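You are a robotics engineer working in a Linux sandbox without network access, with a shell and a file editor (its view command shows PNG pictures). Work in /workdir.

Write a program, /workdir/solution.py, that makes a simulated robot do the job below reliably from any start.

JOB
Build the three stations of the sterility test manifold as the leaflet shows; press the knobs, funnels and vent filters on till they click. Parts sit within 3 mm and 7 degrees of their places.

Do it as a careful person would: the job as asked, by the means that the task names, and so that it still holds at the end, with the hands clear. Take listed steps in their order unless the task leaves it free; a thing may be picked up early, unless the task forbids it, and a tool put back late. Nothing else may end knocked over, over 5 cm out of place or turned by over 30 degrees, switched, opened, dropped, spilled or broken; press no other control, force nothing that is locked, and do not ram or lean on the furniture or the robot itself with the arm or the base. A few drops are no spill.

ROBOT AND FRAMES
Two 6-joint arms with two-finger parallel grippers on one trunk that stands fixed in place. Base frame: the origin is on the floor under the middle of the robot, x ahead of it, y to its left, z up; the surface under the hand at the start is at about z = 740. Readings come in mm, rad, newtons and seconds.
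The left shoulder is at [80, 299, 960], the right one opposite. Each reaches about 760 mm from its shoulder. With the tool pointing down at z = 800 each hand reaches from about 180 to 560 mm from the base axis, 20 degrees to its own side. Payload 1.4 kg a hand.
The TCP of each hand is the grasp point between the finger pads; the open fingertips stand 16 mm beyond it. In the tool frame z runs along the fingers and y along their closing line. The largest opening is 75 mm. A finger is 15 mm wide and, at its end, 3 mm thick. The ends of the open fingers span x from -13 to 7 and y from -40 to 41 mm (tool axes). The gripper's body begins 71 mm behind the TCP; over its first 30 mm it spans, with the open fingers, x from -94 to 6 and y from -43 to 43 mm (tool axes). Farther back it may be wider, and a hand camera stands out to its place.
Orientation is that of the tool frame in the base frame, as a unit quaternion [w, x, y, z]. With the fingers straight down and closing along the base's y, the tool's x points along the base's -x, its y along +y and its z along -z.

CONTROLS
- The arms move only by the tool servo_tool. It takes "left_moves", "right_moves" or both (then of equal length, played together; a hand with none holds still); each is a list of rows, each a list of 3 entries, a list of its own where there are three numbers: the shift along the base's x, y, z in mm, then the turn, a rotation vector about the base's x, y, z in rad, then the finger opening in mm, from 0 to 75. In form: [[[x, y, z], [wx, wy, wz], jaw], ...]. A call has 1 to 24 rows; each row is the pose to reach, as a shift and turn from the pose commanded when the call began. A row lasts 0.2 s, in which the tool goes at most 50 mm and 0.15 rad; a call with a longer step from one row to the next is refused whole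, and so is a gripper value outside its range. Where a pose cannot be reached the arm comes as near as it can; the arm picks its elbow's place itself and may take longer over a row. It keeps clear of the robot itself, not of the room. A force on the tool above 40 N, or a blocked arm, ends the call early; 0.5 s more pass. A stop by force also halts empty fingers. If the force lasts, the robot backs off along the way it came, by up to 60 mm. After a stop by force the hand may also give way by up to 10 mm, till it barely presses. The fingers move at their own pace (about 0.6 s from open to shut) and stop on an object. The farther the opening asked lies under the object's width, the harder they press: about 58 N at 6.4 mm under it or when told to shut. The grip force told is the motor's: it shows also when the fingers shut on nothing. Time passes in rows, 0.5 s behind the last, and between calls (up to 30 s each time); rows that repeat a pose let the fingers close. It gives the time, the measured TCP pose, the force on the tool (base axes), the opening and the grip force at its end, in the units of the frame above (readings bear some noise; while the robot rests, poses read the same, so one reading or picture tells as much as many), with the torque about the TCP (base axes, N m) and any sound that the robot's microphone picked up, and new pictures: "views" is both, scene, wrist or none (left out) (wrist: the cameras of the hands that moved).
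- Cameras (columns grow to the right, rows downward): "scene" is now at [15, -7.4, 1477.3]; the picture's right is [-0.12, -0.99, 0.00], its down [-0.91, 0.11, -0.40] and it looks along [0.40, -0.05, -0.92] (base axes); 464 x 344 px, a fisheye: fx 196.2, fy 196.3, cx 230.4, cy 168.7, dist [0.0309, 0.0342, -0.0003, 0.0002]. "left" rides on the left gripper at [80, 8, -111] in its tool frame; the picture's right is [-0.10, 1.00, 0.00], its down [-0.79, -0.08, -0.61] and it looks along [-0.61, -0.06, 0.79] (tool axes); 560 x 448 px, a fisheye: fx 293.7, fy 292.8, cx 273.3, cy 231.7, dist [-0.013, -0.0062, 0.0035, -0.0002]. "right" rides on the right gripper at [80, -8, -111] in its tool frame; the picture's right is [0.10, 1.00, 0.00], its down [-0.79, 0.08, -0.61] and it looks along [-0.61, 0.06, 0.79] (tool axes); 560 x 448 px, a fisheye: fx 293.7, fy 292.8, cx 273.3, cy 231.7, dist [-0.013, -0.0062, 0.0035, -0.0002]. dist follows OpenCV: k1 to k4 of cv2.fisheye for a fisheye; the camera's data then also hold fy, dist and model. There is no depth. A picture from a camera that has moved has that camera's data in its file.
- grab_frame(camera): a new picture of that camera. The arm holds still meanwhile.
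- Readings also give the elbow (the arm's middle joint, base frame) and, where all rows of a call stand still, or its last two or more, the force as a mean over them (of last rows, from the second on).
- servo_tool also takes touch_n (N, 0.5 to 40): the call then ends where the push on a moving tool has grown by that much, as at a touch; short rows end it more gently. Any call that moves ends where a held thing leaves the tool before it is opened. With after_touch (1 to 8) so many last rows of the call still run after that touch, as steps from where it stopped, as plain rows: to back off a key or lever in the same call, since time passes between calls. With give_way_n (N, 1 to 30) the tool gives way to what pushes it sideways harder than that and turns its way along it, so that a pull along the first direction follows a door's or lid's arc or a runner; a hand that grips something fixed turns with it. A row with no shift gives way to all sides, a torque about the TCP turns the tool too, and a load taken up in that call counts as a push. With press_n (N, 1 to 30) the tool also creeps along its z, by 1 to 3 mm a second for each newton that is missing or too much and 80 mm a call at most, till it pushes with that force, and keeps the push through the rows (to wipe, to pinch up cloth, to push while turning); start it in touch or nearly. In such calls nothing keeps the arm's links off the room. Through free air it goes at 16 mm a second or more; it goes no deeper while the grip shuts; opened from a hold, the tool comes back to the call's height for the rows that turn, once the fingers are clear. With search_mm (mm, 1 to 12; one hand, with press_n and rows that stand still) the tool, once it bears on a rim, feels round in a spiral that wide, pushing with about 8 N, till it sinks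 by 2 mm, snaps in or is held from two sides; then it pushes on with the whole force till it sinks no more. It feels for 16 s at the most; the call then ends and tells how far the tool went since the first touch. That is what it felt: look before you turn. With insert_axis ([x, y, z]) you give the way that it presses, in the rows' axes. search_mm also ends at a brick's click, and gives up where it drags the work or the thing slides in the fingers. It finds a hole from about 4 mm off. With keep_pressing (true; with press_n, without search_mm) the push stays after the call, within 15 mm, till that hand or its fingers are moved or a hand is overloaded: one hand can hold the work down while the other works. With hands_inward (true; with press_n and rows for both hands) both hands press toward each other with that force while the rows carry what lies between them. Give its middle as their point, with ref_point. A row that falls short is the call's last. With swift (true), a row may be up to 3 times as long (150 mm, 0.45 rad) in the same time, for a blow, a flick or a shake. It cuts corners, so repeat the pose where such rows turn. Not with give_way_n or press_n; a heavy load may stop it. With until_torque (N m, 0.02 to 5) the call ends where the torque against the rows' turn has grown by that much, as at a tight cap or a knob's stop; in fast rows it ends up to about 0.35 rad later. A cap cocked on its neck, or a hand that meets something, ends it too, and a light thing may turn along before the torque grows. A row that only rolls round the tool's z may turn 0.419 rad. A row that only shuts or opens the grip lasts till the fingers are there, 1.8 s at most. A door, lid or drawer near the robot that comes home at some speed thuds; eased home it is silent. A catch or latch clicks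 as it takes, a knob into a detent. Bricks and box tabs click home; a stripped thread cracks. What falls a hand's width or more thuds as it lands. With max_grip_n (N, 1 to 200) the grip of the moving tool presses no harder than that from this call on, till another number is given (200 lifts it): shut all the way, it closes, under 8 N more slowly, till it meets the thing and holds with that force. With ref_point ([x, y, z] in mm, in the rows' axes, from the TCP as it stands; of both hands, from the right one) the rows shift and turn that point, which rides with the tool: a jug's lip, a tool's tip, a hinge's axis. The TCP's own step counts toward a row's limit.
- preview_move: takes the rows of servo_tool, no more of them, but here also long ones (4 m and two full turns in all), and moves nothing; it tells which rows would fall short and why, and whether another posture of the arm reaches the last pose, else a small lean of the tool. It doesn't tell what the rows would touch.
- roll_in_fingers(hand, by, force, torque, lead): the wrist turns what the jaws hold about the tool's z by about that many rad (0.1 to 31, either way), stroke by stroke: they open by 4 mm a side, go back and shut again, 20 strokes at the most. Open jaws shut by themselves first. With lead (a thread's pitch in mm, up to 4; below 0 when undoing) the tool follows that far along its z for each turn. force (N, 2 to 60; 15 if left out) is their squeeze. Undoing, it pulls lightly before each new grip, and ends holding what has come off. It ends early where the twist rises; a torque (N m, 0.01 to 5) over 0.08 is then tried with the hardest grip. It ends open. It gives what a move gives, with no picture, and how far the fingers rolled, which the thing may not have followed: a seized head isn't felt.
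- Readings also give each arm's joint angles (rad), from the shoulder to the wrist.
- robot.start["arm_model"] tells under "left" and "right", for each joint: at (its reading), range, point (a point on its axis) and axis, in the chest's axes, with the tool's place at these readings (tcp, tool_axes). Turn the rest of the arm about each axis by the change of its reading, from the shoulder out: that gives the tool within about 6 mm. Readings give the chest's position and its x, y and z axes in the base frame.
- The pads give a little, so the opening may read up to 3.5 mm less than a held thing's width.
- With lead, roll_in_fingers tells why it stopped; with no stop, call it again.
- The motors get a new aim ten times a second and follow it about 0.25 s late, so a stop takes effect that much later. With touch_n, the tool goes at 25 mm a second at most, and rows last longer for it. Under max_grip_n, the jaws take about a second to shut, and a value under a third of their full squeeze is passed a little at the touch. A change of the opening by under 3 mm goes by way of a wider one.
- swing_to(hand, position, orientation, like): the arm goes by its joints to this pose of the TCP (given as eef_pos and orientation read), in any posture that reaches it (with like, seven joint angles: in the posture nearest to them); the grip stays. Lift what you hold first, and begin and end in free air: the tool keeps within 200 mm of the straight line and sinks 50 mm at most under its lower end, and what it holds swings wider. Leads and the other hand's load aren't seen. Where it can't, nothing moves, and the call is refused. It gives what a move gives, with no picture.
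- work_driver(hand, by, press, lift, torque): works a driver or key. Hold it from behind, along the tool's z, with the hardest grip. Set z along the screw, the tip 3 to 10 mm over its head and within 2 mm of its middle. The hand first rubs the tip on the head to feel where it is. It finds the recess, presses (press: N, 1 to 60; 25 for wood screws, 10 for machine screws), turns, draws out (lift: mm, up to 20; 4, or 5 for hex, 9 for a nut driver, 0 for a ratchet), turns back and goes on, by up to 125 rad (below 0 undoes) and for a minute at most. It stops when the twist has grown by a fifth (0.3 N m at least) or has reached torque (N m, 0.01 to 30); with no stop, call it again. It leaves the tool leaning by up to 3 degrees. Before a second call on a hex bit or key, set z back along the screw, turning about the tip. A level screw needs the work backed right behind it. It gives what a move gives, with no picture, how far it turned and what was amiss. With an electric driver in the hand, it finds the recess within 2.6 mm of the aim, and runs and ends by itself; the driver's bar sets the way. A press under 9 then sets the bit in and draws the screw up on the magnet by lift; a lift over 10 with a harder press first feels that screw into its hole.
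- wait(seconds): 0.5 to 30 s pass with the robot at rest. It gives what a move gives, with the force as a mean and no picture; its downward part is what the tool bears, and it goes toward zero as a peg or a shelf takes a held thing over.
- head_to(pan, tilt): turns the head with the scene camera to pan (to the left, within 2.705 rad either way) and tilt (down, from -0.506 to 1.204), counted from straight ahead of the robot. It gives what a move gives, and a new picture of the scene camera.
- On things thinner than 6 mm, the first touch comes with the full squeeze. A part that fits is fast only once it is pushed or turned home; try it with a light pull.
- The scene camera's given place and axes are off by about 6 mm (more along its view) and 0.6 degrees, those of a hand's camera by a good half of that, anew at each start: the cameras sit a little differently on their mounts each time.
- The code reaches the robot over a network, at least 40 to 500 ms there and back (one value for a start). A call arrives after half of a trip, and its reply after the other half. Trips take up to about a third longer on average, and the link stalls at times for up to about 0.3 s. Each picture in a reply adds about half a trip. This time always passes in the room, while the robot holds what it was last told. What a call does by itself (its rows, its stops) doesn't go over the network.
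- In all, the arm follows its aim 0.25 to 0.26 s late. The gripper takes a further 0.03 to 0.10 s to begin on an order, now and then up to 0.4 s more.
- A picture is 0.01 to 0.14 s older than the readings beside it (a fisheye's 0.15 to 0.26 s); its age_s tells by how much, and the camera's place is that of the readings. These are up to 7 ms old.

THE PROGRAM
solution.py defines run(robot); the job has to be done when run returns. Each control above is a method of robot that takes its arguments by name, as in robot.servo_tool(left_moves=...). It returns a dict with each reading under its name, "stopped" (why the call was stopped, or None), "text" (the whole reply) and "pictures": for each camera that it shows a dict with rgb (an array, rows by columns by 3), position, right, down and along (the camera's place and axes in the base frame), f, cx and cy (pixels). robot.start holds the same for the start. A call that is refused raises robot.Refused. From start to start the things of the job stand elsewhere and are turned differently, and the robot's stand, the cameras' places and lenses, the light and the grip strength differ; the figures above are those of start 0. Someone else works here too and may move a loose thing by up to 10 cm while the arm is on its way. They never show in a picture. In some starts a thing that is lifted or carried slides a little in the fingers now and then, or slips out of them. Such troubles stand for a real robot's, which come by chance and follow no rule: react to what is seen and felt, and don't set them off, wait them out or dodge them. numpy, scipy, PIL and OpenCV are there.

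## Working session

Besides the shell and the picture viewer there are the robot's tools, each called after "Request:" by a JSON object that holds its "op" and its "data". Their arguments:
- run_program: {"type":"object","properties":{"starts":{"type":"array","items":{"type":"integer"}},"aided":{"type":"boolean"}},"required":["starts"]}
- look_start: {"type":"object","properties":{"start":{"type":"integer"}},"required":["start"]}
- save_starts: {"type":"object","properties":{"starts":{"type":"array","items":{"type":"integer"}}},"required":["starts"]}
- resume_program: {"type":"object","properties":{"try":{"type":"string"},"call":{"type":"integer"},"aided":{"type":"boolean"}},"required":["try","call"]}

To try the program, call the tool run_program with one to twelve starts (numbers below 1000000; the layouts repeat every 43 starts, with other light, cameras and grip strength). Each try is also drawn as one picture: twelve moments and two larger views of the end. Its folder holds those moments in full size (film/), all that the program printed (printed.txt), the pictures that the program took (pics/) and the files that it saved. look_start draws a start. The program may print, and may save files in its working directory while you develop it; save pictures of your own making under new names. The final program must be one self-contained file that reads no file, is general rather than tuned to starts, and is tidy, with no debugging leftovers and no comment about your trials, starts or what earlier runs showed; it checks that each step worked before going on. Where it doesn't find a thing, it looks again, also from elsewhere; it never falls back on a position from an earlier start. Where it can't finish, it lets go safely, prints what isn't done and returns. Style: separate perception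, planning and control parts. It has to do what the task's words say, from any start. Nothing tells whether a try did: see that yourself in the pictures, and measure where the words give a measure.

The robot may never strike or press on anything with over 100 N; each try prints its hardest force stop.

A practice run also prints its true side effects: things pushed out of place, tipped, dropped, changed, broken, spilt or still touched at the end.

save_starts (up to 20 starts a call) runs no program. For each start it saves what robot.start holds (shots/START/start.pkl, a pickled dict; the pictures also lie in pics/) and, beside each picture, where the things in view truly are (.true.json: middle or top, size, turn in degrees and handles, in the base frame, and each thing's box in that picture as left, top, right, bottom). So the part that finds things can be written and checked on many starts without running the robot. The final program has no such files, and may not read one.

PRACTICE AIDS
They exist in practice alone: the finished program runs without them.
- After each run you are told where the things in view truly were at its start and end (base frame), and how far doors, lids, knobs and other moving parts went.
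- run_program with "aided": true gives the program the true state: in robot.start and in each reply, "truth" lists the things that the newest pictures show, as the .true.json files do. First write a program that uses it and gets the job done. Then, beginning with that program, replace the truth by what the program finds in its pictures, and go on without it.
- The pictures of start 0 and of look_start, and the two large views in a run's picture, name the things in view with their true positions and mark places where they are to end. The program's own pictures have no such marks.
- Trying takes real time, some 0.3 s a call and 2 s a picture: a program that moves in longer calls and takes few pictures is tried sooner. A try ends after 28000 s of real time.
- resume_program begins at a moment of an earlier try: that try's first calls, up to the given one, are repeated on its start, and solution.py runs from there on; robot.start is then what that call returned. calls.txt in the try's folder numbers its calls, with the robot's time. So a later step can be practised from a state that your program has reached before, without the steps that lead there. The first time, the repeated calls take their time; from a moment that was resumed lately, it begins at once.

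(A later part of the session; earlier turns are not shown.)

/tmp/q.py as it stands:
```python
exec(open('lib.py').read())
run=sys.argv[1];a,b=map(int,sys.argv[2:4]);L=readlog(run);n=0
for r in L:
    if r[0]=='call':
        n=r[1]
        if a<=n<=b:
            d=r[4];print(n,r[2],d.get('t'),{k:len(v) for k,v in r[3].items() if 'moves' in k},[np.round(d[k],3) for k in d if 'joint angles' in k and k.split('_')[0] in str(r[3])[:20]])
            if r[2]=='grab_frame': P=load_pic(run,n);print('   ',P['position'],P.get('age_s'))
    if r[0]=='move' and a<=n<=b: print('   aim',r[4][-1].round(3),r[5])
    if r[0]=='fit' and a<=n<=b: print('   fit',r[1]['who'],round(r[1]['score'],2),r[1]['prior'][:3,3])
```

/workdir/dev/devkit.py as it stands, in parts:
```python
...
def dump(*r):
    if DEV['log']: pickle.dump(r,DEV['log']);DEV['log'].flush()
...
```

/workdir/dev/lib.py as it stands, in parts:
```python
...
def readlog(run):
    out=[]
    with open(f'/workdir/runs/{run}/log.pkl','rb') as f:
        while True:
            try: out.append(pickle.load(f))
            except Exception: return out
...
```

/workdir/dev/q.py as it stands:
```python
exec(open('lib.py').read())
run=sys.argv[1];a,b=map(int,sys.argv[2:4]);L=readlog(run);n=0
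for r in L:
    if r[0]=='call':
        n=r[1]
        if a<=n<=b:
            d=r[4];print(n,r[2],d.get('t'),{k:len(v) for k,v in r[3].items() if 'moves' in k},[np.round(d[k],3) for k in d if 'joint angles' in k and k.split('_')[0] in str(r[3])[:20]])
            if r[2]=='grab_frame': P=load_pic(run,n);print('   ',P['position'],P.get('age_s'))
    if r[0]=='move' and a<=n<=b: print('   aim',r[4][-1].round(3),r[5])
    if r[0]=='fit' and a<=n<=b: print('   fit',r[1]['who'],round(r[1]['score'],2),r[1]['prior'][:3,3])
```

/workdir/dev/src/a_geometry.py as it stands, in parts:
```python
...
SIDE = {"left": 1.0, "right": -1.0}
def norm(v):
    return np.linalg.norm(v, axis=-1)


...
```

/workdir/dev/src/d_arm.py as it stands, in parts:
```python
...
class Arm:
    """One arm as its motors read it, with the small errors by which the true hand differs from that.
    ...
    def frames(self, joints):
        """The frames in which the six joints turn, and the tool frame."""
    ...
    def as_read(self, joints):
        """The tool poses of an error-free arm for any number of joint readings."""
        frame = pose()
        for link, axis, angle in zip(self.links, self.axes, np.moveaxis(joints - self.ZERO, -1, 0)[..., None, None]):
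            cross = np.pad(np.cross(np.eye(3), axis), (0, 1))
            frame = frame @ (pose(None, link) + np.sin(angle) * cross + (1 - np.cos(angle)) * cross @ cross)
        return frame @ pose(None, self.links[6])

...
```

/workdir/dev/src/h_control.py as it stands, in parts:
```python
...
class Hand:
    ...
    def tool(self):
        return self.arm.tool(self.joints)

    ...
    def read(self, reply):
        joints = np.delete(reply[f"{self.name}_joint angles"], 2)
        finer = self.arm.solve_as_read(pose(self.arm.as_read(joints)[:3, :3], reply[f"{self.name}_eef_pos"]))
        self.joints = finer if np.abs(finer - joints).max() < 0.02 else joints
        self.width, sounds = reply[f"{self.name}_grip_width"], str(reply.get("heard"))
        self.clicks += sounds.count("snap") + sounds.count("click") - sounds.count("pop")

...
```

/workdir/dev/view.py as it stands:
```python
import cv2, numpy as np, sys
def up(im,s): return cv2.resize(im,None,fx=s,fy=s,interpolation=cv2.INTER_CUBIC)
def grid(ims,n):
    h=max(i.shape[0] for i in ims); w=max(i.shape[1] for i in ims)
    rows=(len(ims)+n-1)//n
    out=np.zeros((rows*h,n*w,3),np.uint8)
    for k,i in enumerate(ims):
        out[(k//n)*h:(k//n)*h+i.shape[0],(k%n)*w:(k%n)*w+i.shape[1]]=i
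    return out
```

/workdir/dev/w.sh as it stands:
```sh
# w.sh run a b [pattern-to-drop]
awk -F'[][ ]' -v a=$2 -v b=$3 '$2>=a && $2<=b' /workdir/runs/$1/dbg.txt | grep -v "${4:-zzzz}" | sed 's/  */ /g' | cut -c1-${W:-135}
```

Request:
{"op": "run_program", "data": {"starts": [2,5,9,10,11,13,14,19]}}

```text
start 2: the program ran to its end; ended at 1127 s after 625 calls; force stops 0; side effects: none; picture: runs/020_start2/film.png
truly, at the start (base frame, mm): filter manifold middle [510.0, 9.0, 766.0], turned -84.0 degrees; filter base middle [358.0, 254.0, 764.0], turned -87.0 degrees; membrane disc middle [420.0, 443.0, 747.0], turned -131.0 degrees; funnel lid middle [552.0, -273.0, 758.0], turned 121.0 degrees; filter base middle [651.0, 287.0, 758.0], turned -37.0 degrees; membrane disc middle [288.0, 298.0, 747.0], turned 167.0 degrees; funnel lid middle [652.0, -475.0, 752.0], turned -151.0 degrees; filter base middle [511.0, 208.0, 765.0], turned 80.0 degrees; membrane disc middle [338.0, 94.0, 747.0], turned -7.0 degrees; funnel lid middle [404.0, -329.0, 758.0], turned 105.0 degrees; valve knob middle [692.0, 396.0, 755.0], turned 55.0 degrees; filter funnel middle [342.0, -13.0, 774.0], turned 127.0 degrees; vent filter middle [300.0, -290.0, 752.0], turned -141.0 degrees; valve knob middle [358.0, 327.0, 761.0], turned -47.0 degrees; filter funnel middle [640.0, -337.0, 774.0], turned -85.0 degrees; vent filter middle [509.0, -173.0, 758.0], turned -48.0 degrees
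truly, at the end (base frame, mm): filter manifold middle [510.0, 9.0, 766.0], turned -84.0 degrees; filter base middle [528.0, -75.0, 791.0], turned -133.0 degrees; funnel lid middle [528.0, -75.0, 875.0], turned 145.0 degrees; filter base middle [520.0, 10.0, 791.0], turned -68.0 degrees; membrane disc middle [520.0, 10.0, 811.0], turned -160.0 degrees; funnel lid middle [511.0, 95.0, 875.0], turned -95.0 degrees; filter base middle [511.0, 95.0, 791.0], turned 73.0 degrees; membrane disc middle [529.0, -74.0, 811.0], turned -46.0 degrees; funnel lid middle [520.0, 10.0, 875.0], turned 137.0 degrees; valve knob middle [471.0, -80.0, 787.0], turned -8.0 degrees; filter funnel middle [511.0, 95.0, 835.0], turned 151.0 degrees; vent filter middle [520.0, 10.0, 891.0], turned -165.0 degrees; valve knob middle [453.0, 89.0, 787.0], turned -87.0 degrees; filter funnel middle [520.0, 10.0, 835.0], turned -38.0 degrees; vent filter middle [528.0, -75.0, 891.0], turned -32.0 degrees; valve knob middle [462.0, 4.0, 787.0], turned 80.0 degrees
the filter base is not home
things have moved round the filter base
things have moved round the filter base
the funnel lid is not to be seen in the fingers
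things have moved round the vent filter

start 5: the program ran to its end; ended at 931 s after 557 calls; force stops 0; side effects: none; picture: runs/020_start5/film.png
truly, at the start (base frame, mm): filter manifold middle [431.0, 42.0, 766.0], turned -86.0 degrees; filter base middle [545.0, 434.0, 758.0], turned -69.0 degrees; membrane disc middle [313.0, 498.0, 747.0], turned -118.0 degrees; funnel lid middle [452.0, -324.0, 758.0], turned -21.0 degrees; filter base middle [386.0, 229.0, 764.0], turned 61.0 degrees; membrane disc middle [242.0, 435.0, 747.0], turned 108.0 degrees; funnel lid middle [443.0, -409.0, 752.0], turned -112.0 degrees; filter base middle [391.0, 395.0, 764.0], turned 81.0 degrees; membrane disc middle [303.0, 157.0, 747.0], turned 132.0 degrees; funnel lid middle [512.0, -241.0, 758.0], turned 167.0 degrees; valve knob middle [365.0, 298.0, 761.0], turned 90.0 degrees; filter funnel middle [324.0, -397.0, 774.0], turned 86.0 degrees; vent filter middle [264.0, -282.0, 752.0], turned 131.0 degrees; valve knob middle [318.0, 41.0, 755.0], turned 125.0 degrees; filter funnel middle [298.0, -35.0, 774.0], turned -147.0 degrees; vent filter middle [526.0, -164.0, 758.0], turned -64.0 degrees
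truly, at the end (base frame, mm): filter manifold middle [431.0, 42.0, 766.0], turned -86.0 degrees; filter base middle [447.0, -42.0, 791.0], turned -125.0 degrees; funnel lid middle [441.0, 43.0, 875.0], turned 78.0 degrees; filter base middle [441.0, 42.0, 791.0], turned 45.0 degrees; funnel lid middle [446.0, -42.0, 875.0], turned -56.0 degrees; filter base middle [435.0, 127.0, 791.0], turned 41.0 degrees; funnel lid middle [436.0, 127.0, 875.0], turned -153.0 degrees; valve knob middle [377.0, 123.0, 787.0], turned 74.0 degrees; filter funnel middle [447.0, -42.0, 835.0], turned 142.0 degrees; vent filter middle [436.0, 127.0, 891.0], turned 170.0 degrees; valve knob middle [389.0, -46.0, 787.0], turned 117.0 degrees; filter funnel middle [435.0, 127.0, 835.0], turned -116.0 degrees; vent filter middle [446.0, -42.0, 891.0], turned -55.0 degrees; valve knob middle [383.0, 38.0, 787.0], turned -159.0 degrees; filter funnel middle [441.0, 42.0, 835.0], turned 92.0 degrees; vent filter middle [441.0, 43.0, 891.0], turned 105.0 degrees
things have moved round the funnel lid

start 9: the program ran to its end; ended at 1846 s after 618 calls; force stops 0; side effects: none; picture: runs/020_start9/film.png
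truly, at the start (base frame, mm): filter manifold middle [437.0, 11.0, 766.0], turned -85.0 degrees; filter base middle [324.0, 331.0, 764.0], turned 73.0 degrees; membrane disc middle [563.0, 436.0, 747.0], turned -56.0 degrees; funnel lid middle [401.0, -275.0, 758.0], turned 162.0 degrees; filter base middle [614.0, 261.0, 758.0], turned 101.0 degrees; membrane disc middle [298.0, 206.0, 753.0], turned -136.0 degrees; funnel lid middle [459.0, -467.0, 752.0], turned 73.0 degrees; filter base middle [384.0, 195.0, 764.0], turned 76.0 degrees; membrane disc middle [312.0, 92.0, 747.0], turned 92.0 degrees; funnel lid middle [293.0, -96.0, 752.0], turned -96.0 degrees; valve knob middle [234.0, 134.0, 755.0], turned -104.0 degrees; filter funnel middle [526.0, -164.0, 778.0], turned -179.0 degrees; vent filter middle [303.0, -6.0, 752.0], turned 6.0 degrees; valve knob middle [411.0, 295.0, 761.0], turned 89.0 degrees; filter funnel middle [585.0, -298.0, 774.0], turned -159.0 degrees; vent filter middle [258.0, 23.0, 752.0], turned 179.0 degrees
truly, at the end (base frame, mm): filter manifold middle [437.0, 11.0, 766.0], turned -85.0 degrees; filter base middle [447.0, 12.0, 791.0], turned -15.0 degrees; membrane disc middle [563.0, 436.0, 747.0], turned -56.0 degrees; funnel lid middle [401.0, -275.0, 758.0], turned 162.0 degrees; filter base middle [676.0, 349.0, 758.0], turned 174.0 degrees; membrane disc middle [298.0, 206.0, 753.0], turned -136.0 degrees; funnel lid middle [459.0, -467.0, 752.0], turned 73.0 degrees; filter base middle [438.0, 97.0, 791.0], turned 68.0 degrees; membrane disc middle [312.0, 92.0, 747.0], turned 92.0 degrees; funnel lid middle [293.0, -96.0, 752.0], turned -96.0 degrees; filter funnel middle [526.0, -164.0, 778.0], turned -179.0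 degrees; vent filter middle [303.0, -6.0, 752.0], turned 6.0 degrees; valve knob middle [381.0, 91.0, 787.0], turned 57.0 degrees; filter funnel middle [585.0, -298.0, 774.0], turned -159.0 degrees; vent filter middle [258.0, 23.0, 752.0], turned 179.0 degrees; filter funnel middle [573.0, -383.0, 774.0], turned 5.0 degrees
things have moved round the valve knob
the left arm stopped: stopped in row 10 (left hand): the held thing left the tool; the commanded pose is now the measured one
the filter base has slipped out
no filter base can be taken as things stand
no filter base can be taken as things stand
no filter base can be taken as things stand
no filter base can be taken as things stand
no filter base can be taken as things stand
no filter base can be taken as things stand
no filter base can be taken as things stand
not done: the filter base of station 3
not done: the membrane disc of station 1
not done: the membrane disc of station 2
not done: the membrane disc of station 3
not done: the filter funnel of station 1
not done: the filter funnel of station 2
not done: the filter funnel of station 3
not done: the funnel lid of station 1
not done: the funnel lid of station 2
not done: the funnel lid of station 3
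not done: the vent filter of station 1
not done: the vent filter of station 2
not done: the vent filter of station 3

start 10: the program ran to its end; ended at 1019 s after 508 calls; force stops 0; side effects: none; picture: runs/020_start10/film.png
truly, at the start (base frame, mm): filter manifold middle [474.0, -44.0, 766.0], turned -94.0 degrees; filter base middle [248.0, 235.0, 758.0], turned -6.0 degrees; membrane disc middle [374.0, 434.0, 747.0], turned 129.0 degrees; funnel lid middle [422.0, -419.0, 758.0], turned -24.0 degrees; filter base middle [442.0, 227.0, 764.0], turned 162.0 degrees; membrane disc middle [282.0, 118.0, 752.0], turned -75.0 degrees; funnel lid middle [420.0, -337.0, 758.0], turned -10.0 degrees; filter base middle [357.0, 234.0, 764.0], turned -174.0 degrees; membrane disc middle [623.0, 350.0, 747.0], turned 83.0 degrees; funnel lid middle [254.0, -337.0, 752.0], turned -37.0 degrees; valve knob middle [473.0, 389.0, 755.0], turned 117.0 degrees; filter funnel middle [403.0, -230.0, 780.0], turned -130.0 degrees; vent filter middle [401.0, -530.0, 752.0], turned 49.0 degrees; valve knob middle [408.0, 134.0, 761.0], turned 80.0 degrees; filter funnel middle [516.0, -448.0, 779.0], turned -178.0 degrees; vent filter middle [293.0, -61.0, 752.0], turned -170.0 degrees
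truly, at the end (base frame, mm): filter manifold middle [474.0, -44.0, 766.0], turned -94.0 degrees; filter base middle [479.0, -129.0, 791.0], turned -62.0 degrees; funnel lid middle [480.0, -129.0, 875.0], turned 16.0 degrees; filter base middle [490.0, 40.0, 791.0], turned 146.0 degrees; funnel lid middle [484.0, -45.0, 875.0], turned 30.0 degrees; filter base middle [484.0, -45.0, 791.0], turned 154.0 degrees; funnel lid middle [490.0, 41.0, 875.0], turned 83.0 degrees; valve knob middle [421.0, -125.0, 787.0], turned 37.0 degrees; filter funnel middle [479.0, -129.0, 835.0], turned -122.0 degrees; vent filter middle [480.0, -129.0, 891.0], turned 113.0 degrees; valve knob middle [426.0, -40.0, 787.0], turned 64.0 degrees; filter funnel middle [484.0, -45.0, 835.0], turned -113.0 degrees; vent filter middle [490.0, 41.0, 891.0], turned -132.0 degrees; valve knob middle [432.0, 44.0, 787.0], turned -119.0 degrees; filter funnel middle [490.0, 40.0, 835.0], turned 56.0 degrees; vent filter middle [484.0, -45.0, 891.0], turned 141.0 degrees

start 11: the program ran to its end; ended at 946 s after 565 calls; force stops 0; side effects: none; picture: runs/020_start11/film.png
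truly, at the start (base frame, mm): filter manifold middle [492.0, -4.0, 766.0], turned 119.0 degrees; filter base middle [573.0, 387.0, 765.0], turned -178.0 degrees; membrane disc middle [422.0, 289.0, 753.0], turned 95.0 degrees; funnel lid middle [423.0, -206.0, 758.0], turned 107.0 degrees; filter base middle [355.0, 183.0, 764.0], turned -7.0 degrees; membrane disc middle [358.0, 479.0, 747.0], turned 140.0 degrees; funnel lid middle [329.0, -255.0, 757.0], turned -179.0 degrees; filter base middle [651.0, 301.0, 758.0], turned -120.0 degrees; membrane disc middle [332.0, 403.0, 751.0], turned 68.0 degrees; funnel lid middle [628.0, -391.0, 752.0], turned 73.0 degrees; valve knob middle [287.0, 299.0, 755.0], turned -76.0 degrees; filter funnel middle [634.0, -258.0, 774.0], turned 176.0 degrees; vent filter middle [531.0, -290.0, 758.0], turned -6.0 degrees; valve knob middle [397.0, 419.0, 755.0], turned 174.0 degrees; filter funnel middle [458.0, -388.0, 780.0], turned 15.0 degrees; vent filter middle [333.0, 64.0, 752.0], turned 146.0 degrees
truly, at the end (base frame, mm): filter manifold middle [492.0, -4.0, 766.0], turned 119.0 degrees; filter base middle [484.0, -9.0, 791.0], turned 150.0 degrees; funnel lid middle [524.0, -83.0, 875.0], turned 107.0 degrees; filter base middle [443.0, 66.0, 791.0], turned -22.0 degrees; funnel lid middle [443.0, 66.0, 875.0], turned -113.0 degrees; filter base middle [524.0, -83.0, 791.0], turned -176.0 degrees; funnel lid middle [484.0, -9.0, 875.0], turned 129.0 degrees; valve knob middle [575.0, -55.0, 787.0], turned -172.0 degrees; filter funnel middle [484.0, -9.0, 835.0], turned -160.0 degrees; vent filter middle [524.0, -83.0, 891.0], turned 16.0 degrees; valve knob middle [535.0, 19.0, 787.0], turned 118.0 degrees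; filter funnel middle [524.0, -83.0, 835.0], turned 48.0 degrees; vent filter middle [484.0, -9.0, 891.0], turned 170.0 degrees; valve knob middle [494.0, 94.0, 787.0], turned -12.0 degrees; filter funnel middle [443.0, 66.0, 835.0], turned -94.0 degrees; vent filter middle [443.0, 66.0, 891.0], turned 36.0 degrees
the filter base does not go into its seat
things have moved round the vent filter

start 13: the program ran to its end; ended at 1115 s after 644 calls; force stops 1, the hardest at 40 N; side effects: none; picture: runs/020_start13/film.png
truly, at the start (base frame, mm): filter manifold middle [408.0, 48.0, 766.0], turned -106.0 degrees; filter base middle [510.0, 459.0, 758.0], turned -92.0 degrees; membrane disc middle [357.0, 459.0, 751.0], turned -27.0 degrees; funnel lid middle [334.0, -251.0, 758.0], turned 107.0 degrees; filter base middle [438.0, 472.0, 758.0], turned 176.0 degrees; membrane disc middle [353.0, 381.0, 753.0], turned 45.0 degrees; funnel lid middle [253.0, -407.0, 752.0], turned -168.0 degrees; filter base middle [206.0, 108.0, 758.0], turned -53.0 degrees; membrane disc middle [553.0, 387.0, 747.0], turned -117.0 degrees; funnel lid middle [203.0, -209.0, 752.0], turned 96.0 degrees; valve knob middle [477.0, 296.0, 761.0], turned 76.0 degrees; filter funnel middle [497.0, -224.0, 778.0], turned -121.0 degrees; vent filter middle [266.0, -186.0, 758.0], turned 27.0 degrees; valve knob middle [340.0, 559.0, 755.0], turned 97.0 degrees; filter funnel middle [347.0, -358.0, 779.0], turned -179.0 degrees; vent filter middle [365.0, -443.0, 752.0], turned -5.0 degrees
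truly, at the end (base frame, mm): filter manifold middle [408.0, 48.0, 766.0], turned -106.0 degrees; filter base middle [440.0, 127.0, 791.0], turned -131.0 degrees; funnel lid middle [394.0, -37.0, 875.0], turned 139.0 degrees; filter base middle [417.0, 45.0, 791.0], turned 88.0 degrees; funnel lid middle [418.0, 45.0, 875.0], turned -167.0 degrees; filter base middle [394.0, -37.0, 791.0], turned 116.0 degrees; funnel lid middle [440.0, 126.0, 875.0], turned -72.0 degrees; valve knob middle [361.0, 61.0, 787.0], turned 52.0 degrees; filter funnel middle [417.0, 45.0, 835.0], turned -81.0 degrees; vent filter middle [440.0, 126.0, 891.0], turned 73.0 degrees; valve knob middle [384.0, 142.0, 787.0], turned 17.0 degrees; filter funnel middle [440.0, 127.0, 835.0], turned -66.0 degrees; vent filter middle [394.0, -37.0, 891.0], turned 58.0 degrees; valve knob middle [338.0, -21.0, 787.0], turned -72.0 degrees; filter funnel middle [394.0, -37.0, 835.0], turned -74.0 degrees; vent filter middle [418.0, 45.0, 891.0], turned 93.0 degrees
the left arm stopped: out of reach
the right arm stopped: stopped in row 13 (right hand): the force on the tool passed its limit at 40 N (the readings are from after the stop); the commanded pose is now the measured one
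the right arm stopped: out of reach
the right arm stopped: out of reach
the right arm stopped: out of reach
the right arm stopped: out of reach
the right arm stopped: out of reach
the right arm stopped: out of reach
the right arm stopped: out of reach
the right arm stopped: out of reach
the right arm stopped: out of reach
the right arm stopped: out of reach
the right arm stopped: out of reach
the right arm stopped: out of reach
the right arm stopped: out of reach

start 14: the program ran to its end; ended at 915 s after 539 calls; force stops 0; side effects: none; picture: runs/020_start14/film.png
truly, at the start (base frame, mm): filter manifold middle [474.0, -11.0, 766.0], turned 169.0 degrees; filter base middle [551.0, 281.0, 765.0], turned -102.0 degrees; membrane disc middle [466.0, 188.0, 753.0], turned -179.0 degrees; funnel lid middle [494.0, -386.0, 758.0], turned -2.0 degrees; filter base middle [501.0, 428.0, 758.0], turned 138.0 degrees; membrane disc middle [642.0, 268.0, 747.0], turned 24.0 degrees; funnel lid middle [571.0, -255.0, 758.0], turned 121.0 degrees; filter base middle [299.0, 224.0, 758.0], turned 156.0 degrees; membrane disc middle [296.0, 411.0, 747.0], turned -2.0 degrees; funnel lid middle [296.0, -379.0, 752.0], turned 11.0 degrees; valve knob middle [554.0, 192.0, 761.0], turned -57.0 degrees; filter funnel middle [359.0, -147.0, 774.0], turned 94.0 degrees; vent filter middle [464.0, -171.0, 752.0], turned -1.0 degrees; valve knob middle [348.0, 360.0, 755.0], turned -18.0 degrees; filter funnel middle [366.0, -468.0, 778.0], turned 160.0 degrees; vent filter middle [368.0, -376.0, 758.0], turned 93.0 degrees
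truly, at the end (base frame, mm): filter manifold middle [474.0, -11.0, 766.0], turned 169.0 degrees; filter base middle [471.0, -21.0, 791.0], turned -104.0 degrees; membrane disc middle [471.0, -22.0, 811.0], turned 139.0 degrees; funnel lid middle [388.0, -4.0, 875.0], turned 54.0 degrees; filter base middle [388.0, -5.0, 791.0], turned 66.0 degrees; membrane disc middle [555.0, -37.0, 811.0], turned -80.0 degrees; funnel lid middle [471.0, -21.0, 875.0], turned 153.0 degrees; filter base middle [555.0, -37.0, 791.0], turned 131.0 degrees; membrane disc middle [389.0, -5.0, 811.0], turned -97.0 degrees; funnel lid middle [555.0, -37.0, 875.0], turned 98.0 degrees; valve knob middle [483.0, 36.0, 787.0], turned -34.0 degrees; filter funnel middle [388.0, -5.0, 835.0], turned 103.0 degrees; vent filter middle [471.0, -21.0, 891.0], turned 31.0 degrees; valve knob middle [399.0, 52.0, 787.0], turned -114.0 degrees; filter funnel middle [471.0, -21.0, 835.0], turned -162.0 degrees; vent filter middle [388.0, -4.0, 891.0], turned 158.0 degrees
the valve knob has turned in the fingers
things have moved round the filter funnel

start 19: the program ran to its end; ended at 769 s after 509 calls; force stops 0; side effects: none; picture: runs/020_start19/film.png
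truly, at the start (base frame, mm): filter manifold middle [410.0, 36.0, 766.0], turned -90.0 degrees; filter base middle [646.0, 477.0, 758.0], turned -131.0 degrees; membrane disc middle [454.0, 502.0, 747.0], turned 52.0 degrees; funnel lid middle [266.0, -220.0, 756.0], turned -166.0 degrees; filter base middle [320.0, 312.0, 764.0], turned -155.0 degrees; membrane disc middle [370.0, 491.0, 747.0], turned -163.0 degrees; funnel lid middle [521.0, -151.0, 758.0], turned 22.0 degrees; filter base middle [279.0, 107.0, 758.0], turned 31.0 degrees; membrane disc middle [550.0, 58.0, 747.0], turned 125.0 degrees; funnel lid middle [590.0, -267.0, 752.0], turned -36.0 degrees; valve knob middle [417.0, 381.0, 761.0], turned 115.0 degrees; filter funnel middle [284.0, -62.0, 774.0], turned 117.0 degrees; vent filter middle [255.0, -292.0, 752.0], turned 17.0 degrees; valve knob middle [564.0, 311.0, 755.0], turned 0.0 degrees; filter funnel middle [416.0, -456.0, 774.0], turned 117.0 degrees; vent filter middle [504.0, -400.0, 752.0], turned 50.0 degrees
truly, at the end (base frame, mm): filter manifold middle [410.0, 36.0, 766.0], turned -90.0 degrees; filter base middle [420.0, -49.0, 791.0], turned 165.0 degrees; funnel lid middle [420.0, 121.0, 875.0], turned -111.0 degrees; filter base middle [420.0, 36.0, 791.0], turned 133.0 degrees; funnel lid middle [420.0, -49.0, 875.0], turned 38.0 degrees; filter base middle [419.0, 121.0, 791.0], turned 62.0 degrees; funnel lid middle [419.0, 36.0, 875.0], turned -3.0 degrees; valve knob middle [361.0, 121.0, 787.0], turned 74.0 degrees; filter funnel middle [419.0, 121.0, 835.0], turned 132.0 degrees; vent filter middle [420.0, 121.0, 891.0], turned 65.0 degrees; valve knob middle [362.0, 36.0, 787.0], turned -48.0 degrees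; filter funnel middle [420.0, -49.0, 835.0], turned -156.0 degrees; vent filter middle [420.0, -49.0, 891.0], turned 113.0 degrees; valve knob middle [363.0, -49.0, 787.0], turned 52.0 degrees; filter funnel middle [420.0, 36.0, 835.0], turned -103.0 degrees; vent filter middle [419.0, 36.0, 891.0], turned 6.0 degrees
```

```bash
cd /workdir/dev; for d in ../runs/020*; do echo $d $(grep -c "CHECK.*home True" $d/dbg.txt) $(grep -c "snap" $d/dbg.txt) $(grep -c "pop" $d/dbg.txt); grep -h "SETBACK\|home False\|no clear\|EXTRA" $d/dbg.txt | grep -v "'heard': 'snap'" | cut -c1-230 | head -12; done
```

```text
../runs/020_start10 18 9 0
../runs/020_start11 18 9 0
[204 362s] SETBACK the filter base does not go into its seat
[496 825s] SETBACK things have moved round the vent filter
../runs/020_start13 18 9 0
[420 647s]    EXTRA {'left hand out of reach, approached as far as the arm can': "row 1 (row 1: the arm would meet the robot's body; short by 3.0 mm and 0.0 rad)"}
[421 648s] SETBACK the left arm stopped: out of reach
[440 695s]    EXTRA {'stopped in row 13 (right hand)': 'the force on the tool passed its limit at 40 N (the readings are from after the stop); the commanded pose is now the measured one'}
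[441 696s] SETBACK the right arm stopped: stopped in row 13 (right hand): the force on the tool passed its limit at 40 N (the readings are from after the stop); the commanded pose is now the measured one
[443 707s]    EXTRA {'right hand out of reach, approached as far as the arm can': 'row 11 (row 11: joint 4 at its end (1 is at the shoulder); short by 3.0 mm and 0.07 rad)'}
[444 708s] SETBACK the right arm stopped: out of reach
[445 712s]    EXTRA {'right hand out of reach, approached as far as the arm can': 'row 2 (row 2: joint 4 at its end (1 is at the shoulder); short by 12.0 mm and 0.0 rad)'}
[446 714s] SETBACK the right arm stopped: out of reach
[447 718s]    EXTRA {'right hand out of reach, approached as far as the arm can': 'row 1 (row 1: joint 4 at its end (1 is at the shoulder); short by 6.0 mm and 0.0 rad)'}
[448 719s] SETBACK the right arm stopped: out of reach
[449 723s]    EXTRA {'right hand out of reach, approached as far as the arm can': 'row 1 (row 1: joint 4 at its end (1 is at the shoulder); short by 6.0 mm and 0.0 rad)'}
[450 724s] SETBACK the right arm stopped: out of reach
../runs/020_start14 18 9 0
[44 125s] SETBACK the valve knob has turned in the fingers
[317 558s] SETBACK things have moved round the filter funnel
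../runs/020_start19 18 9 0
../runs/020_start2 18 9 0
[172 309s]   CHECK filter base home False clicked 0
[172 309s] SETBACK the filter base is not home
[174 312s] SETBACK things have moved round the filter base
[240 455s] SETBACK things have moved round the filter base
[524 941s] SETBACK the funnel lid is not to be seen in the fingers
[597 1072s] SETBACK things have moved round the vent filter
../runs/020_start5 18 9 0
[401 678s] SETBACK things have moved round the funnel lid
../runs/020_start9 5 3 0
[60 161s] SETBACK things have moved round the valve knob
[197 434s]    EXTRA {'stopped in row 10 (left hand)': 'the held thing left the tool; the commanded pose is now the measured one'}
[198 435s] SETBACK the left arm stopped: stopped in row 10 (left hand): the held thing left the tool; the commanded pose is now the measured one
[198 435s] SETBACK the filter base has slipped out
[232 518s] SETBACK no filter base can be taken as things stand
[287 693s] SETBACK no filter base can be taken as things stand
[342 878s] SETBACK no filter base can be taken as things stand
[397 1063s] SETBACK no filter base can be taken as things stand
[452 1249s] SETBACK no filter base can be taken as things stand
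[507 1435s] SETBACK no filter base can be taken as things stand
[562 1621s] SETBACK no filter base can be taken as things stand
```

```bash
cd /workdir/dev; sh w.sh 020_start13 405 446 "overview\|board\|register"; python3 q.py 020_start13 418 421 | grep -v fit;  python3 q.py 020_start13 438 450 | grep -v fit; sh w.sh 020_start13 466 476 "overview\|board\|register"
```

```text
[405 616s] slid [ 1.14 1.04 -0.57] force [-0.3 0.1 1.4]
[406 617s] pressed 4 [ 1.3 0.44 -1.3 ] force [ 0. -0.1 -3.4]
[410 621s] refit filter funnel pic 410 score 0.44 like 1.00 n 321 tilt 1.2 [407.38 48.34 800.66] [-0.07 -0.37 -0.04 -1.05 0.63 0. ]
[410 621s] refit funnel lid pic 410 score 0.65 like 1.00 n 241 tilt 0.6 [407.52 48.44 862.06] [-0.53 -1.02 0.41 1.57 -0.39 -0.01]
[410 621s] CHECK funnel lid home True clicked 0
[410 621s] ===== fetch funnel lid 9.3 left [ 194.37 -205.26 739.85] [ 1.13 1.21 0.86 0.99 0.75 -1.45]
[415 642s] refit vent filter pic 415 score 0.72 like 0.95 n 200 tilt 1.2 [ 256.56 -181.89 746.48] [ 1.14 0.28 1.02 -1.2 0.91 0.01]
[415 642s] refit vent filter pic 415 score 0.72 like 0.95 n 200 tilt 1.4 [ 232.7 -100.02 740.04] [-0.73 0.3 0.11 0.59 -0.75 -0.02]
[415 642s] refit funnel lid pic 415 score 0.63 like 1.00 n 271 tilt 1.2 [ 193.31 -204.67 740.09] [-1.07 0.59 0.24 -0.01 0.03 0. ]
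[415 642s] replan funnel lid 9.3 left [ 193.31 -204.67 740.09] [ 1.13 1.19 0.88 0.98 0.74 -1.45]
[418 645s] refit funnel lid pic 418 score 0.63 like 1.00 n 222 tilt 1.2 [ 193.29 -203.86 739.6 ] [-0.01 0.81 -0.5 0.1 -0.01 -0. ]
[420 647s] EXTRA {'left hand out of reach, approached as far as the arm can': "row 1 (row 1: the arm would meet the robot's body; short
[421 648s] SETBACK the left arm stopped: out of reach
[421 648s] ===== fetch funnel lid 10.8 right [ 193.29 -203.86 739.6 ] [0.17 0.32 2.62 0.3 1.32 0.85]
[427 668s] AIM FOUND [-10.99 0.83 23.78 -20.95 -8.8 -7.16]
[430 673s] refit vent filter pic 430 score 0.72 like 0.98 n 210 tilt 1.6 [232.7 -98.5 738.54] [ 0. 1.52 -1.49 1.2 -1.26 -0.04]
[430 673s] refit funnel lid pic 430 score 0.71 like 1.00 n 166 tilt 1.9 [ 192.8 -205.07 738.71] [-0.49 -1.21 -0.88 -1.05 0.26 0.02]
[430 673s] replan funnel lid 11.6 right [ 192.8 -205.07 738.71] [0.18 0.32 2.62 0.31 1.33 0.87]
[433 679s] refit funnel lid pic 433 score 0.70 like 1.00 n 166 tilt 1.0 [ 193.47 -204.75 737.69] [ 0.67 0.32 -1.02 0.29 -1.19 0.02]
[436 682s] take miss [0.93 0.12 0.64]
[437 684s] closed 53.4 54.7
[438 686s] ===== deliver 5.4 -85.0 [430.5 130.56 861.7 ] [0.73 0.98 0.82 1. 1.22 2.01] slant 24
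[440 695s] EXTRA {'stopped in row 13 (right hand)': 'the force on the tool passed its limit at 40 N (the readings are from after the st
[441 696s] SETBACK the right arm stopped: stopped in row 13 (right hand): the force on the tool passed its limit at 40 N (the readings 
[441 696s] ===== deliver 8.3 None [250. 30. 740.] [ 1.17 1.2 0.91 1.26 1.66 -0.09] slant 24
[443 707s] EXTRA {'right hand out of reach, approached as far as the arm can': 'row 11 (row 11: joint 4 at its end (1 is at the shoulde
[444 708s] SETBACK the right arm stopped: out of reach
[444 708s] ===== deliver 9.1 None [ 460. -435. 740.] [-0.11 0.99 1.32 0.89 1.95 -0.91] slant 24
[445 712s] EXTRA {'right hand out of reach, approached as far as the arm can': 'row 2 (row 2: joint 4 at its end (1 is at the shoulder)
[446 714s] SETBACK the right arm stopped: out of reach
[446 714s] ===== deliver 9.6 None [ 460. -435. 740.] [-0.11 0.99 1.32 0.89 1.95 -0.91] slant 24
418 grab_frame None {} []
    [327.3, -148.7, 803.2] 0.209
419 servo_tool 646.1 {'left_moves': 3} [array([ 1.12,  1.18,  0.  ,  0.87,  1.01,  0.74, -1.46])]
   aim [ 1.12  1.19  0.87  1.01  0.74 -1.47] creep
420 servo_tool 646.9 {'left_moves': 3} [array([ 1.12,  1.18,  0.  ,  0.87,  1.01,  0.74, -1.46])]
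   aim [ 1.13  1.21  0.87  1.    0.74 -1.47] creep
421 wait 647.9 {} []
438 servo_tool 685.7 {'right_moves': 8} [array([0.18, 0.24, 0.  , 2.49, 0.54, 1.34, 0.84])]
   aim [0.18 0.24 2.48 0.54 1.34 0.83] slide
439 servo_tool 691.1 {'right_moves': 24} [array([0.53, 0.69, 0.  , 1.08, 1.18, 1.27, 1.61])]
   aim [0.54 0.7  1.07 1.19 1.26 1.61] route
440 servo_tool 694.7 {'right_moves': 13} [array([0.69, 1.04, 0.  , 0.58, 1.04, 1.21, 1.98])]
   aim [0.71 1.07 0.46 1.28 1.22 1.99] route
441 wait 695.7 {} []
442 servo_tool 704.3 {'right_moves': 24} [array([0.96, 0.98, 0.  , 0.69, 1.28, 1.44, 0.76])]
   aim [0.97 0.94 0.81 1.31 1.47 0.77] route
443 servo_tool 707.0 {'right_moves': 24} [array([1.1 , 0.94, 0.  , 0.83, 1.35, 1.57, 0.13])]
   aim [ 1.17  1.13  0.86  1.38  1.66 -0.09] route
444 wait 708.1 {} []
445 servo_tool 712.4 {'right_moves': 24} [array([1.1 , 0.91, 0.  , 0.85, 1.36, 1.57, 0.13])]
   aim [ 0.14  0.81  0.91  1.47  1.87 -0.7 ] route
446 wait 713.5 {} []
447 servo_tool 717.6 {'right_moves': 24} [array([1.1 , 0.88, 0.  , 0.88, 1.36, 1.57, 0.13])]
   aim [ 0.13  0.82  0.88  1.48  1.87 -0.7 ] route
448 wait 718.6 {} []
449 servo_tool 723.0 {'right_moves': 24} [array([1.11, 0.87, 0.  , 0.88, 1.36, 1.57, 0.13])]
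   aim [ 0.09  0.81  0.9   1.48  1.89 -0.74] route
450 wait 724.1 {} []
[466 767s] SETBACK the right arm stopped: out of reach
[466 767s] ===== deliver 10.2 None [ 460. -435. 740.] [-0.11 0.99 1.32 0.89 1.95 -0.91] slant 24
[467 771s] EXTRA {'right hand out of reach, approached as far as the arm can': 'row 2 (row 2: joint 4 at its end (1 is at the shoulder)
[468 772s] SETBACK the right arm stopped: out of reach
[468 772s] ===== deliver 10.2 None [ 460. -435. 740.] [-0.11 0.99 1.32 0.89 1.95 -0.91] slant 24
[474 790s] AIM FOUND [-41.61 20.7 -6.09 45.27 128.76 -18.71]
[476 792s] held pic 476 score 0.68 n 182 in tool [-0.47 0.46 2.41 -1.1 0.99 -0.18]
```

```bash
cd /workdir/dev; sh w.sh 020_start9 185 232 "overview\|board\|register"; python3 q.py 020_start9 195 198 | grep -v fit
```

```text
[186 414s] refit filter base pic 186 score 0.64 like 1.00 n 253 tilt 0.9 [446.96 18.11 770.94] [ 0.77 -1.34 -1.06 -0.9 0.12 0. ]
[186 414s] CHECK filter base home True clicked 0
[186 414s] ===== fetch filter base 1.5 left [612.36 269.45 738.74] [ 0.01 1.04 1.11 0.55 1.23 -0.61]
[188 418s] refit filter base pic 188 score 0.60 like 1.00 n 250 tilt 1.1 [612.74 269.01 740.07] [ 0.38 -0.44 1.33 -1.88 -0.71 -0.01]
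[188 418s] replan filter base 1.8 left [612.74 269.01 740.07] [-0. 1.03 1.15 0.52 1.2 -0.61]
[191 422s] refit filter base pic 191 score 0.54 like 1.00 n 247 tilt 0.7 [612.31 270.49 740.35] [-0.43 1.49 0.28 0.31 0.23 -0. ]
[194 427s] take miss [-1.05 -0.23 -0.55]
[195 429s] closed 53.3 54.9
[196 431s] ===== deliver 0.7 85.0 [454.87 -65.04 772. ] [0.76 0.86 1.32 0.41 1.56 0.07] slant 30
[197 434s] EXTRA {'stopped in row 10 (left hand)': 'the held thing left the tool; the commanded pose is now the measured one'}
[198 435s] SETBACK the left arm stopped: stopped in row 10 (left hand): the held thing left the tool; the commanded pose is now the mea
[198 435s] SETBACK the filter base has slipped out
[203 447s] AIM FOUND [ 1.05 9.09 -6.09 1.9 3.21 -0.62]
[232 518s] found filter base ['[676. 359. 751.] t178 s0.61 e5.9']
[232 518s] found membrane disc ['[561. 445. 748.] t4 s0.57 e8.0', '[297. 213. 753.] t1 s0.61 e7.9', '[311. 99. 747.] t1 s0.55 e6.3']
[232 518s] found vent filter ['[303. 1. 753.] t1 s0.54 e6.7', '[ 235. -295. 753.] t5 s0.54 e5.5', '[258. 30. 756.] t21 s0.50 e3.8']
[232 518s] found filter funnel ['[ 586. -290. 776.] t0 s0.64 e12.7', '[ 575. -374. 775.] t0 s0.65 e11.8', '[ 526. -156. 778.] t10 s0.58
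[232 518s] found funnel lid ['[ 403. -267. 758.] t0 s0.63 e9.8', '[ 462. -459. 752.] t0 s0.59 e9.2', '[294. -89. 751.] t0 s0.59 e7.9']
[232 518s] SETBACK no filter base can be taken as things stand
195 servo_tool 428.9 {'left_moves': 2} [array([-0.  ,  1.04,  0.  ,  1.12,  0.55,  1.2 , -0.61])]
   aim [-0.01  1.04  1.12  0.54  1.2  -0.61] take
196 servo_tool 430.7 {'left_moves': 5} [array([-0.  ,  0.99,  0.  ,  1.08,  0.65,  1.2 , -0.61])]
   aim [-0.01  0.98  1.07  0.65  1.2  -0.61] slide
197 servo_tool 433.5 {'left_moves': 24} [array([ 0.1 ,  0.91,  0.  ,  0.92,  0.87,  1.25, -0.52])]
   aim [0.74 0.79 1.21 0.6  1.55 0.06] route
198 wait 434.9 {} []
```

```bash
cd /workdir/dev; ls ../runs/020_start13/film; cat > q9.py <<'E'
exec(open('lib.py').read())
run=sys.argv[1];a,b=map(int,sys.argv[2:4]);h=sys.argv[4];n=0;A=Arm(h)
for r in readlog(run):
    if r[0]=='call':
        n=r[1];d=r[4]
        if a<=n<=b and h+'_eef_pos' in d: print(n,r[2],d['t'],np.delete(d[h+'_joint angles'],2),d[h+'_eef_pos'],d[h+'_ft_force'],d.get(h+'_torque'),d[h+'_grip_width'])
    if r[0]=='move' and a<=n<=b and len(sys.argv)>5: print(np.c_[r[4],A.as_read(np.array(r[4]))[:,:3,3].round()][::int(sys.argv[5])])
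E
python3 q9.py 020_start13 439 443 right 3; python3 q9.py 020_start13 444 470 right
```

```text
00_0s.png
01_37s.png
02_104s.png
03_132s.png
04_184s.png
05_261s.png
06_369s.png
07_510s.png
08_704s.png
09_807s.png
10_958s.png
11_1115s.png
439 servo_tool 691.1 [0.53 0.69 1.08 1.18 1.27 1.61] [430.4, 24.5, 957.4] [-8.1, -5.2, -4.0] [0.01, -0.14, 0.02] 53.4
[[   0.18    0.22    2.47    0.58    1.34    0.84  226.   -200.    801.  ]
 [   0.18    0.15    2.43    0.68    1.34    0.84  229.   -199.    822.  ]
 [   0.18    0.07    2.38    0.82    1.34    0.84  229.   -199.    851.  ]
 [   0.18   -0.04    2.3     1.      1.34    0.85  225.   -199.    890.  ]
 [   0.25    0.1     2.07    1.03    1.33    0.99  278.   -167.    909.  ]
 [   0.32    0.26    1.8     1.08    1.31    1.16  333.   -122.    927.  ]
 [   0.41    0.44    1.51    1.12    1.29    1.34  381.    -67.    942.  ]
 [   0.49    0.6     1.24    1.16    1.27    1.51  415.     -9.    952.  ]]
440 servo_tool 694.7 [0.69 1.04 0.58 1.04 1.21 1.98] [468.1, 164.4, 958.7] [-1.3, -2.0, -7.6] [0.13, -0.04, 0.0] 53.4
[[  0.56   0.75   0.99   1.2    1.26   1.66 434.    43.   958.  ]
 [  0.62   0.87   0.79   1.23   1.24   1.79 442.    85.   960.  ]
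 [  0.66   0.96   0.64   1.26   1.23   1.88 443.   116.   960.  ]
 [  0.69   1.03   0.53   1.27   1.23   1.95 441.   138.   960.  ]
 [  0.71   1.07   0.46   1.28   1.22   1.99 439.   150.   959.  ]]
441 wait 695.7 [0.69 0.99 0.58 1.04 1.21 1.98] [468.2, 164.9, 986.4] [-5.7, -4.6, -3.2] [-0.05, -0.03, 0.0] 53.4
442 servo_tool 704.3 [0.96 0.98 0.69 1.28 1.44 0.76] [304.6, 143.8, 907.1] [3.7, 5.8, 0.0] [0.6, -0.32, -0.04] 53.4
[[  0.7    1.     0.58   1.05   1.22   1.96 464.   166.   984.  ]
 [  0.72   0.99   0.59   1.06   1.23   1.87 450.   167.   975.  ]
 [  0.74   0.99   0.61   1.09   1.26   1.77 433.   167.   966.  ]
 [  0.77   0.98   0.64   1.11   1.28   1.65 413.   167.   954.  ]
 [  0.8    0.97   0.67   1.15   1.31   1.5  389.   163.   941.  ]
 [  0.84   0.96   0.7    1.19   1.35   1.33 361.   156.   927.  ]
 [  0.89   0.95   0.74   1.23   1.4    1.13 333.   145.   913.  ]
 [  0.94   0.94   0.78   1.28   1.44   0.92 305.   129.   902.  ]]
443 servo_tool 707.0 [1.1  0.94 0.83 1.35 1.57 0.13] [255.4, 101.6, 884.8] [0.8, -0.4, -2.9] [0.98, -0.45, 0.0] 53.4
[[  0.99   0.93   0.82   1.33   1.49   0.7  281.   111.   893.  ]
 [  1.03   0.92   0.86   1.37   1.53   0.5  262.    93.   888.  ]
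 [  1.08   0.91   0.9    1.41   1.57   0.31 247.    76.   886.  ]
 [  1.11   0.9    0.93   1.45   1.61   0.15 237.    62.   886.  ]
 [  1.15   0.89   0.96   1.48   1.64   0.01 230.    51.   888.  ]
 [  1.17   0.9    0.97   1.49   1.66  -0.09 227.    45.   884.  ]
 [  1.17   1.01   0.92   1.44   1.66  -0.09 234.    59.   847.  ]
 [  1.17   1.1    0.87   1.39   1.66  -0.09 238.    68.   815.  ]]
444 wait 708.1 [1.1  0.94 0.83 1.35 1.57 0.13] [255.4, 101.6, 884.9] [-0.8, -0.9, -3.4] [0.98, -0.45, -0.06] 53.4
445 servo_tool 712.4 [1.1  0.91 0.85 1.36 1.57 0.13] [253.2, 97.8, 894.7] [-0.4, 0.4, -3.1] [0.99, -0.43, -0.04] 53.4
446 wait 713.5 [1.1  0.91 0.85 1.36 1.57 0.13] [253.1, 97.8, 894.6] [-0.9, 0.3, -2.9] [0.96, -0.46, -0.04] 53.4
447 servo_tool 717.6 [1.1  0.88 0.88 1.36 1.57 0.13] [251.2, 93.1, 900.2] [3.2, 6.1, -1.5] [0.84, -0.36, -0.02] 53.4
448 wait 718.6 [1.1  0.88 0.88 1.36 1.57 0.13] [251.1, 93.0, 899.8] [0.3, 0.0, -2.2] [0.91, -0.42, -0.04] 53.4
449 servo_tool 723.0 [1.11 0.87 0.88 1.36 1.57 0.13] [250.0, 93.0, 903.3] [4.4, 8.8, -2.2] [0.87, -0.41, -0.01] 53.4
450 wait 724.1 [1.11 0.87 0.88 1.36 1.57 0.13] [250.5, 92.5, 903.1] [0.1, 0.2, -2.7] [0.94, -0.45, -0.02] 53.4
451 servo_tool 728.4 [1.11 0.85 0.89 1.36 1.57 0.13] [248.7, 90.9, 908.5] [5.0, 9.4, -1.4] [0.79, -0.39, 0.1] 53.4
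452 wait 729.5 [1.1  0.85 0.9  1.37 1.57 0.13] [249.2, 89.1, 908.4] [0.4, -1.7, -3.4] [0.89, -0.45, -0.01] 53.4
453 servo_tool 733.9 [1.11 0.81 0.93 1.37 1.58 0.13] [246.5, 84.2, 918.2] [0.7, 0.1, -2.9] [0.85, -0.37, -0.04] 53.4
454 wait 734.9 [1.11 0.81 0.93 1.37 1.57 0.13] [246.5, 84.2, 918.1] [0.1, 0.5, -2.8] [0.85, -0.42, 0.01] 53.4
455 servo_tool 739.2 [1.11 0.79 0.95 1.37 1.58 0.13] [244.3, 81.0, 922.7] [0.5, 0.2, -2.0] [0.84, -0.35, 0.01] 53.4
456 wait 740.3 [1.11 0.79 0.95 1.37 1.58 0.13] [244.3, 81.0, 922.7] [-0.2, -0.3, -3.4] [0.84, -0.38, 0.0] 53.4
457 servo_tool 744.6 [1.11 0.78 0.94 1.38 1.58 0.13] [244.7, 81.2, 926.3] [1.0, 2.0, -2.9] [0.86, -0.39, -0.02] 53.4
458 wait 745.7 [1.11 0.78 0.94 1.38 1.58 0.13] [244.6, 81.1, 926.2] [0.1, 0.2, -3.2] [0.85, -0.41, 0.03] 53.4
459 servo_tool 750.0 [1.11 0.77 0.95 1.38 1.58 0.13] [244.1, 80.4, 931.9] [0.3, 1.0, -2.7] [0.84, -0.41, 0.0] 53.4
460 wait 751.0 [1.11 0.77 0.95 1.38 1.58 0.13] [244.1, 80.4, 931.9] [0.5, 0.2, -2.6] [0.88, -0.37, -0.01] 53.4
461 servo_tool 755.3 [1.11 0.75 0.96 1.38 1.58 0.13] [242.1, 77.8, 935.1] [-3.4, -6.7, -4.8] [0.93, -0.44, 0.0] 53.4
462 wait 756.3 [1.11 0.75 0.96 1.38 1.58 0.13] [242.9, 77.3, 935.1] [-0.1, -0.6, -3.6] [0.88, -0.41, -0.01] 53.4
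463 servo_tool 760.4 [1.11 0.75 0.96 1.38 1.58 0.13] [243.3, 77.4, 936.8] [0.0, 0.1, -4.2] [0.91, -0.41, -0.05] 53.4
464 wait 761.5 [1.11 0.75 0.96 1.38 1.58 0.13] [243.2, 77.4, 936.8] [-1.2, -0.7, -3.9] [0.88, -0.43, -0.01] 53.4
465 servo_tool 765.7 [1.11 0.74 0.96 1.38 1.58 0.13] [243.4, 77.2, 939.7] [1.9, 3.0, -2.1] [0.83, -0.39, -0.03] 53.4
466 wait 766.7 [1.11 0.74 0.96 1.38 1.58 0.13] [243.2, 77.3, 939.5] [0.2, 1.8, -3.5] [0.85, -0.41, -0.01] 53.4
467 servo_tool 770.9 [1.11 0.72 0.97 1.38 1.58 0.13] [242.5, 75.3, 944.7] [1.9, 1.4, -2.0] [0.78, -0.41, -0.03] 53.4
468 wait 772.0 [1.11 0.72 0.97 1.38 1.58 0.13] [242.2, 75.4, 944.7] [1.0, 0.2, -3.0] [0.87, -0.42, -0.02] 53.4
469 servo_tool 780.8 [-0.05  0.8   0.94  1.25  2.04 -0.83] [517.2, -425.0, 951.1] [-2.3, -2.0, -6.3] [-0.02, -1.61, -0.06] 53.4
470 servo_tool 784.0 [-0.15  0.92  1.27  1.06  2.07 -0.93] [455.0, -473.1, 827.1] [0.8, 1.4, -0.4] [0.01, -0.02, -0.04] 53.4
```

View /workdir/runs/020_start13/film/08_704s.png

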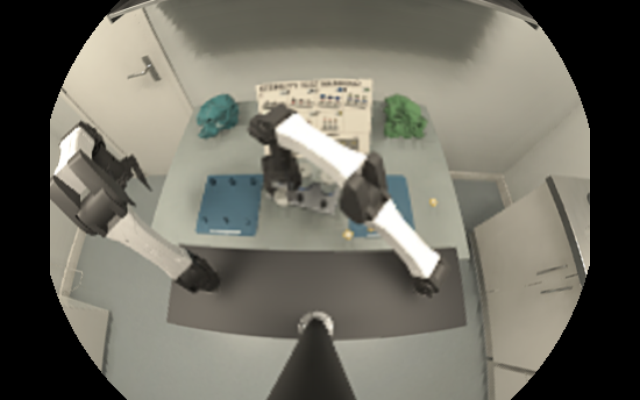

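```bash
cd /workdir/dev; cat > /tmp/x3.py <<'E'
exec(open('lib.py').read())
R=[]
for run in sorted(glob.glob('/workdir/runs/01[3469]*')+glob.glob('/workdir/runs/02*')):
    run=os.path.basename(run);lost=set()
    for r in readlog(run):
        if r[0]=='call':
            d=r[4];n=r[1]
            for h in SIDE:
                if any(h in k and ('stopped' in k or 'out of' in k) for k in d): lost.add(h)
        if r[0]=='move': m=r
        if r[0]=='moved' and m[5] in('route','slide') and m[1] not in lost:
            h=m[1];j=r[1];A=Arm(h);ax=A.frames(j)[3][:3,1];F=np.array(d[h+'_ft_force']);T=np.array(d[h+'_torque'])
            tau=(T+np.cross(A.tool(j)[:3,3]-A.frames(j)[3][:3,3],F)/1000)@ax
            R.append((run,n,h,j,m[4][-1],tau,F))
pickle.dump(R,open('/tmp/R.pkl','wb'))
J=np.array([r[3] for r in R]);Am=np.array([r[4] for r in R]);tau=np.array([r[5] for r in R]);F=np.array([norm(r[6]) for r in R])
print(len(R))
for lo,hi in ((-2,0),(0,.5),(.5,1),(1,1.2),(1.2,1.3),(1.3,1.4),(1.4,1.45),(1.45,1.6)):
    k=(Am[:,3]>lo)&(Am[:,3]<=hi)
    if k.any(): print('pitch',lo,hi,k.sum(),np.percentile((Am-J)[k,3]*1000,[0,10,50,90,100]).round(),np.percentile(tau[k],[0,50,100]))
for lo,hi in ((0,.5),(.5,.6),(.6,.7),(.7,.8),(.8,1),(1,1.5),(1.5,4)):
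    k=(Am[:,2]>lo)&(Am[:,2]<=hi)
    if k.any(): print('elbow',lo,hi,k.sum(),np.percentile((Am-J)[k,1:4].sum(1)*1000,[0,10,50,90,100]).round(),np.percentile(F[k],[50,90,100]))
for r in R:
    if abs((r[4]-r[3])[1:4].sum())>0.03: print(r[:3],r[3],r[4]-r[3],round(r[5],2))
E
python3 - < /tmp/x3.py | cut -c1-170 | head -60
```

```text
4595
pitch -2 0 62 [-16.  -9.  -2.   5.  15.] [-0.83 -0.06  0.78]
pitch 0 0.5 798 [-40. -10.  -2.   6.  35.] [-2.57 -0.    2.79]
pitch 0.5 1 2221 [-38.  -9.  -0.   9.  35.] [-3.55 -0.    3.8 ]
pitch 1 1.2 637 [-38.  -7.   1.  12.  40.] [-3.52  0.11  3.86]
pitch 1.2 1.3 330 [-18.  -5.   1.   8.  26.] [-3.37 -0.13  3.48]
pitch 1.3 1.4 508 [-19.  -3.   4.  10.  33.] [-3.47 -0.07  2.78]
pitch 1.4 1.45 22 [-10.  -1.   7.  11.  21.] [-2.47  0.2   2.76]
pitch 1.45 1.6 17 [-7.  1.  6. 12. 15.] [-2.4   0.82  2.97]
elbow 0 0.5 44 [-22. -14.   1.   9.  24.] [ 6.08 12.91 13.75]
elbow 0.5 0.6 46 [-28. -12.  -3.   5.  27.] [ 4.68 14.59 17.15]
elbow 0.6 0.7 83 [-21. -11.   0.   9.  18.] [ 3.77 13.15 15.95]
elbow 0.7 0.8 141 [-23. -15.   2.   8.  11.] [ 3.48 11.44 16.09]
elbow 0.8 1 474 [-23. -13.   0.   7.  14.] [ 3.24 10.61 16.05]
elbow 1 1.5 1896 [-23. -11.  -0.   6.  31.] [ 2.17  6.94 14.25]
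elbow 1.5 4 1911 [-19. -10.   0.   7.  13.] [ 1.62  3.83 10.11]
('020_start2', 173, 'left') [0.55 0.89 1.09 0.7  1.58 0.03] [-0.    0.03 -0.02  0.02  0.   -0.  ] 2.57
```

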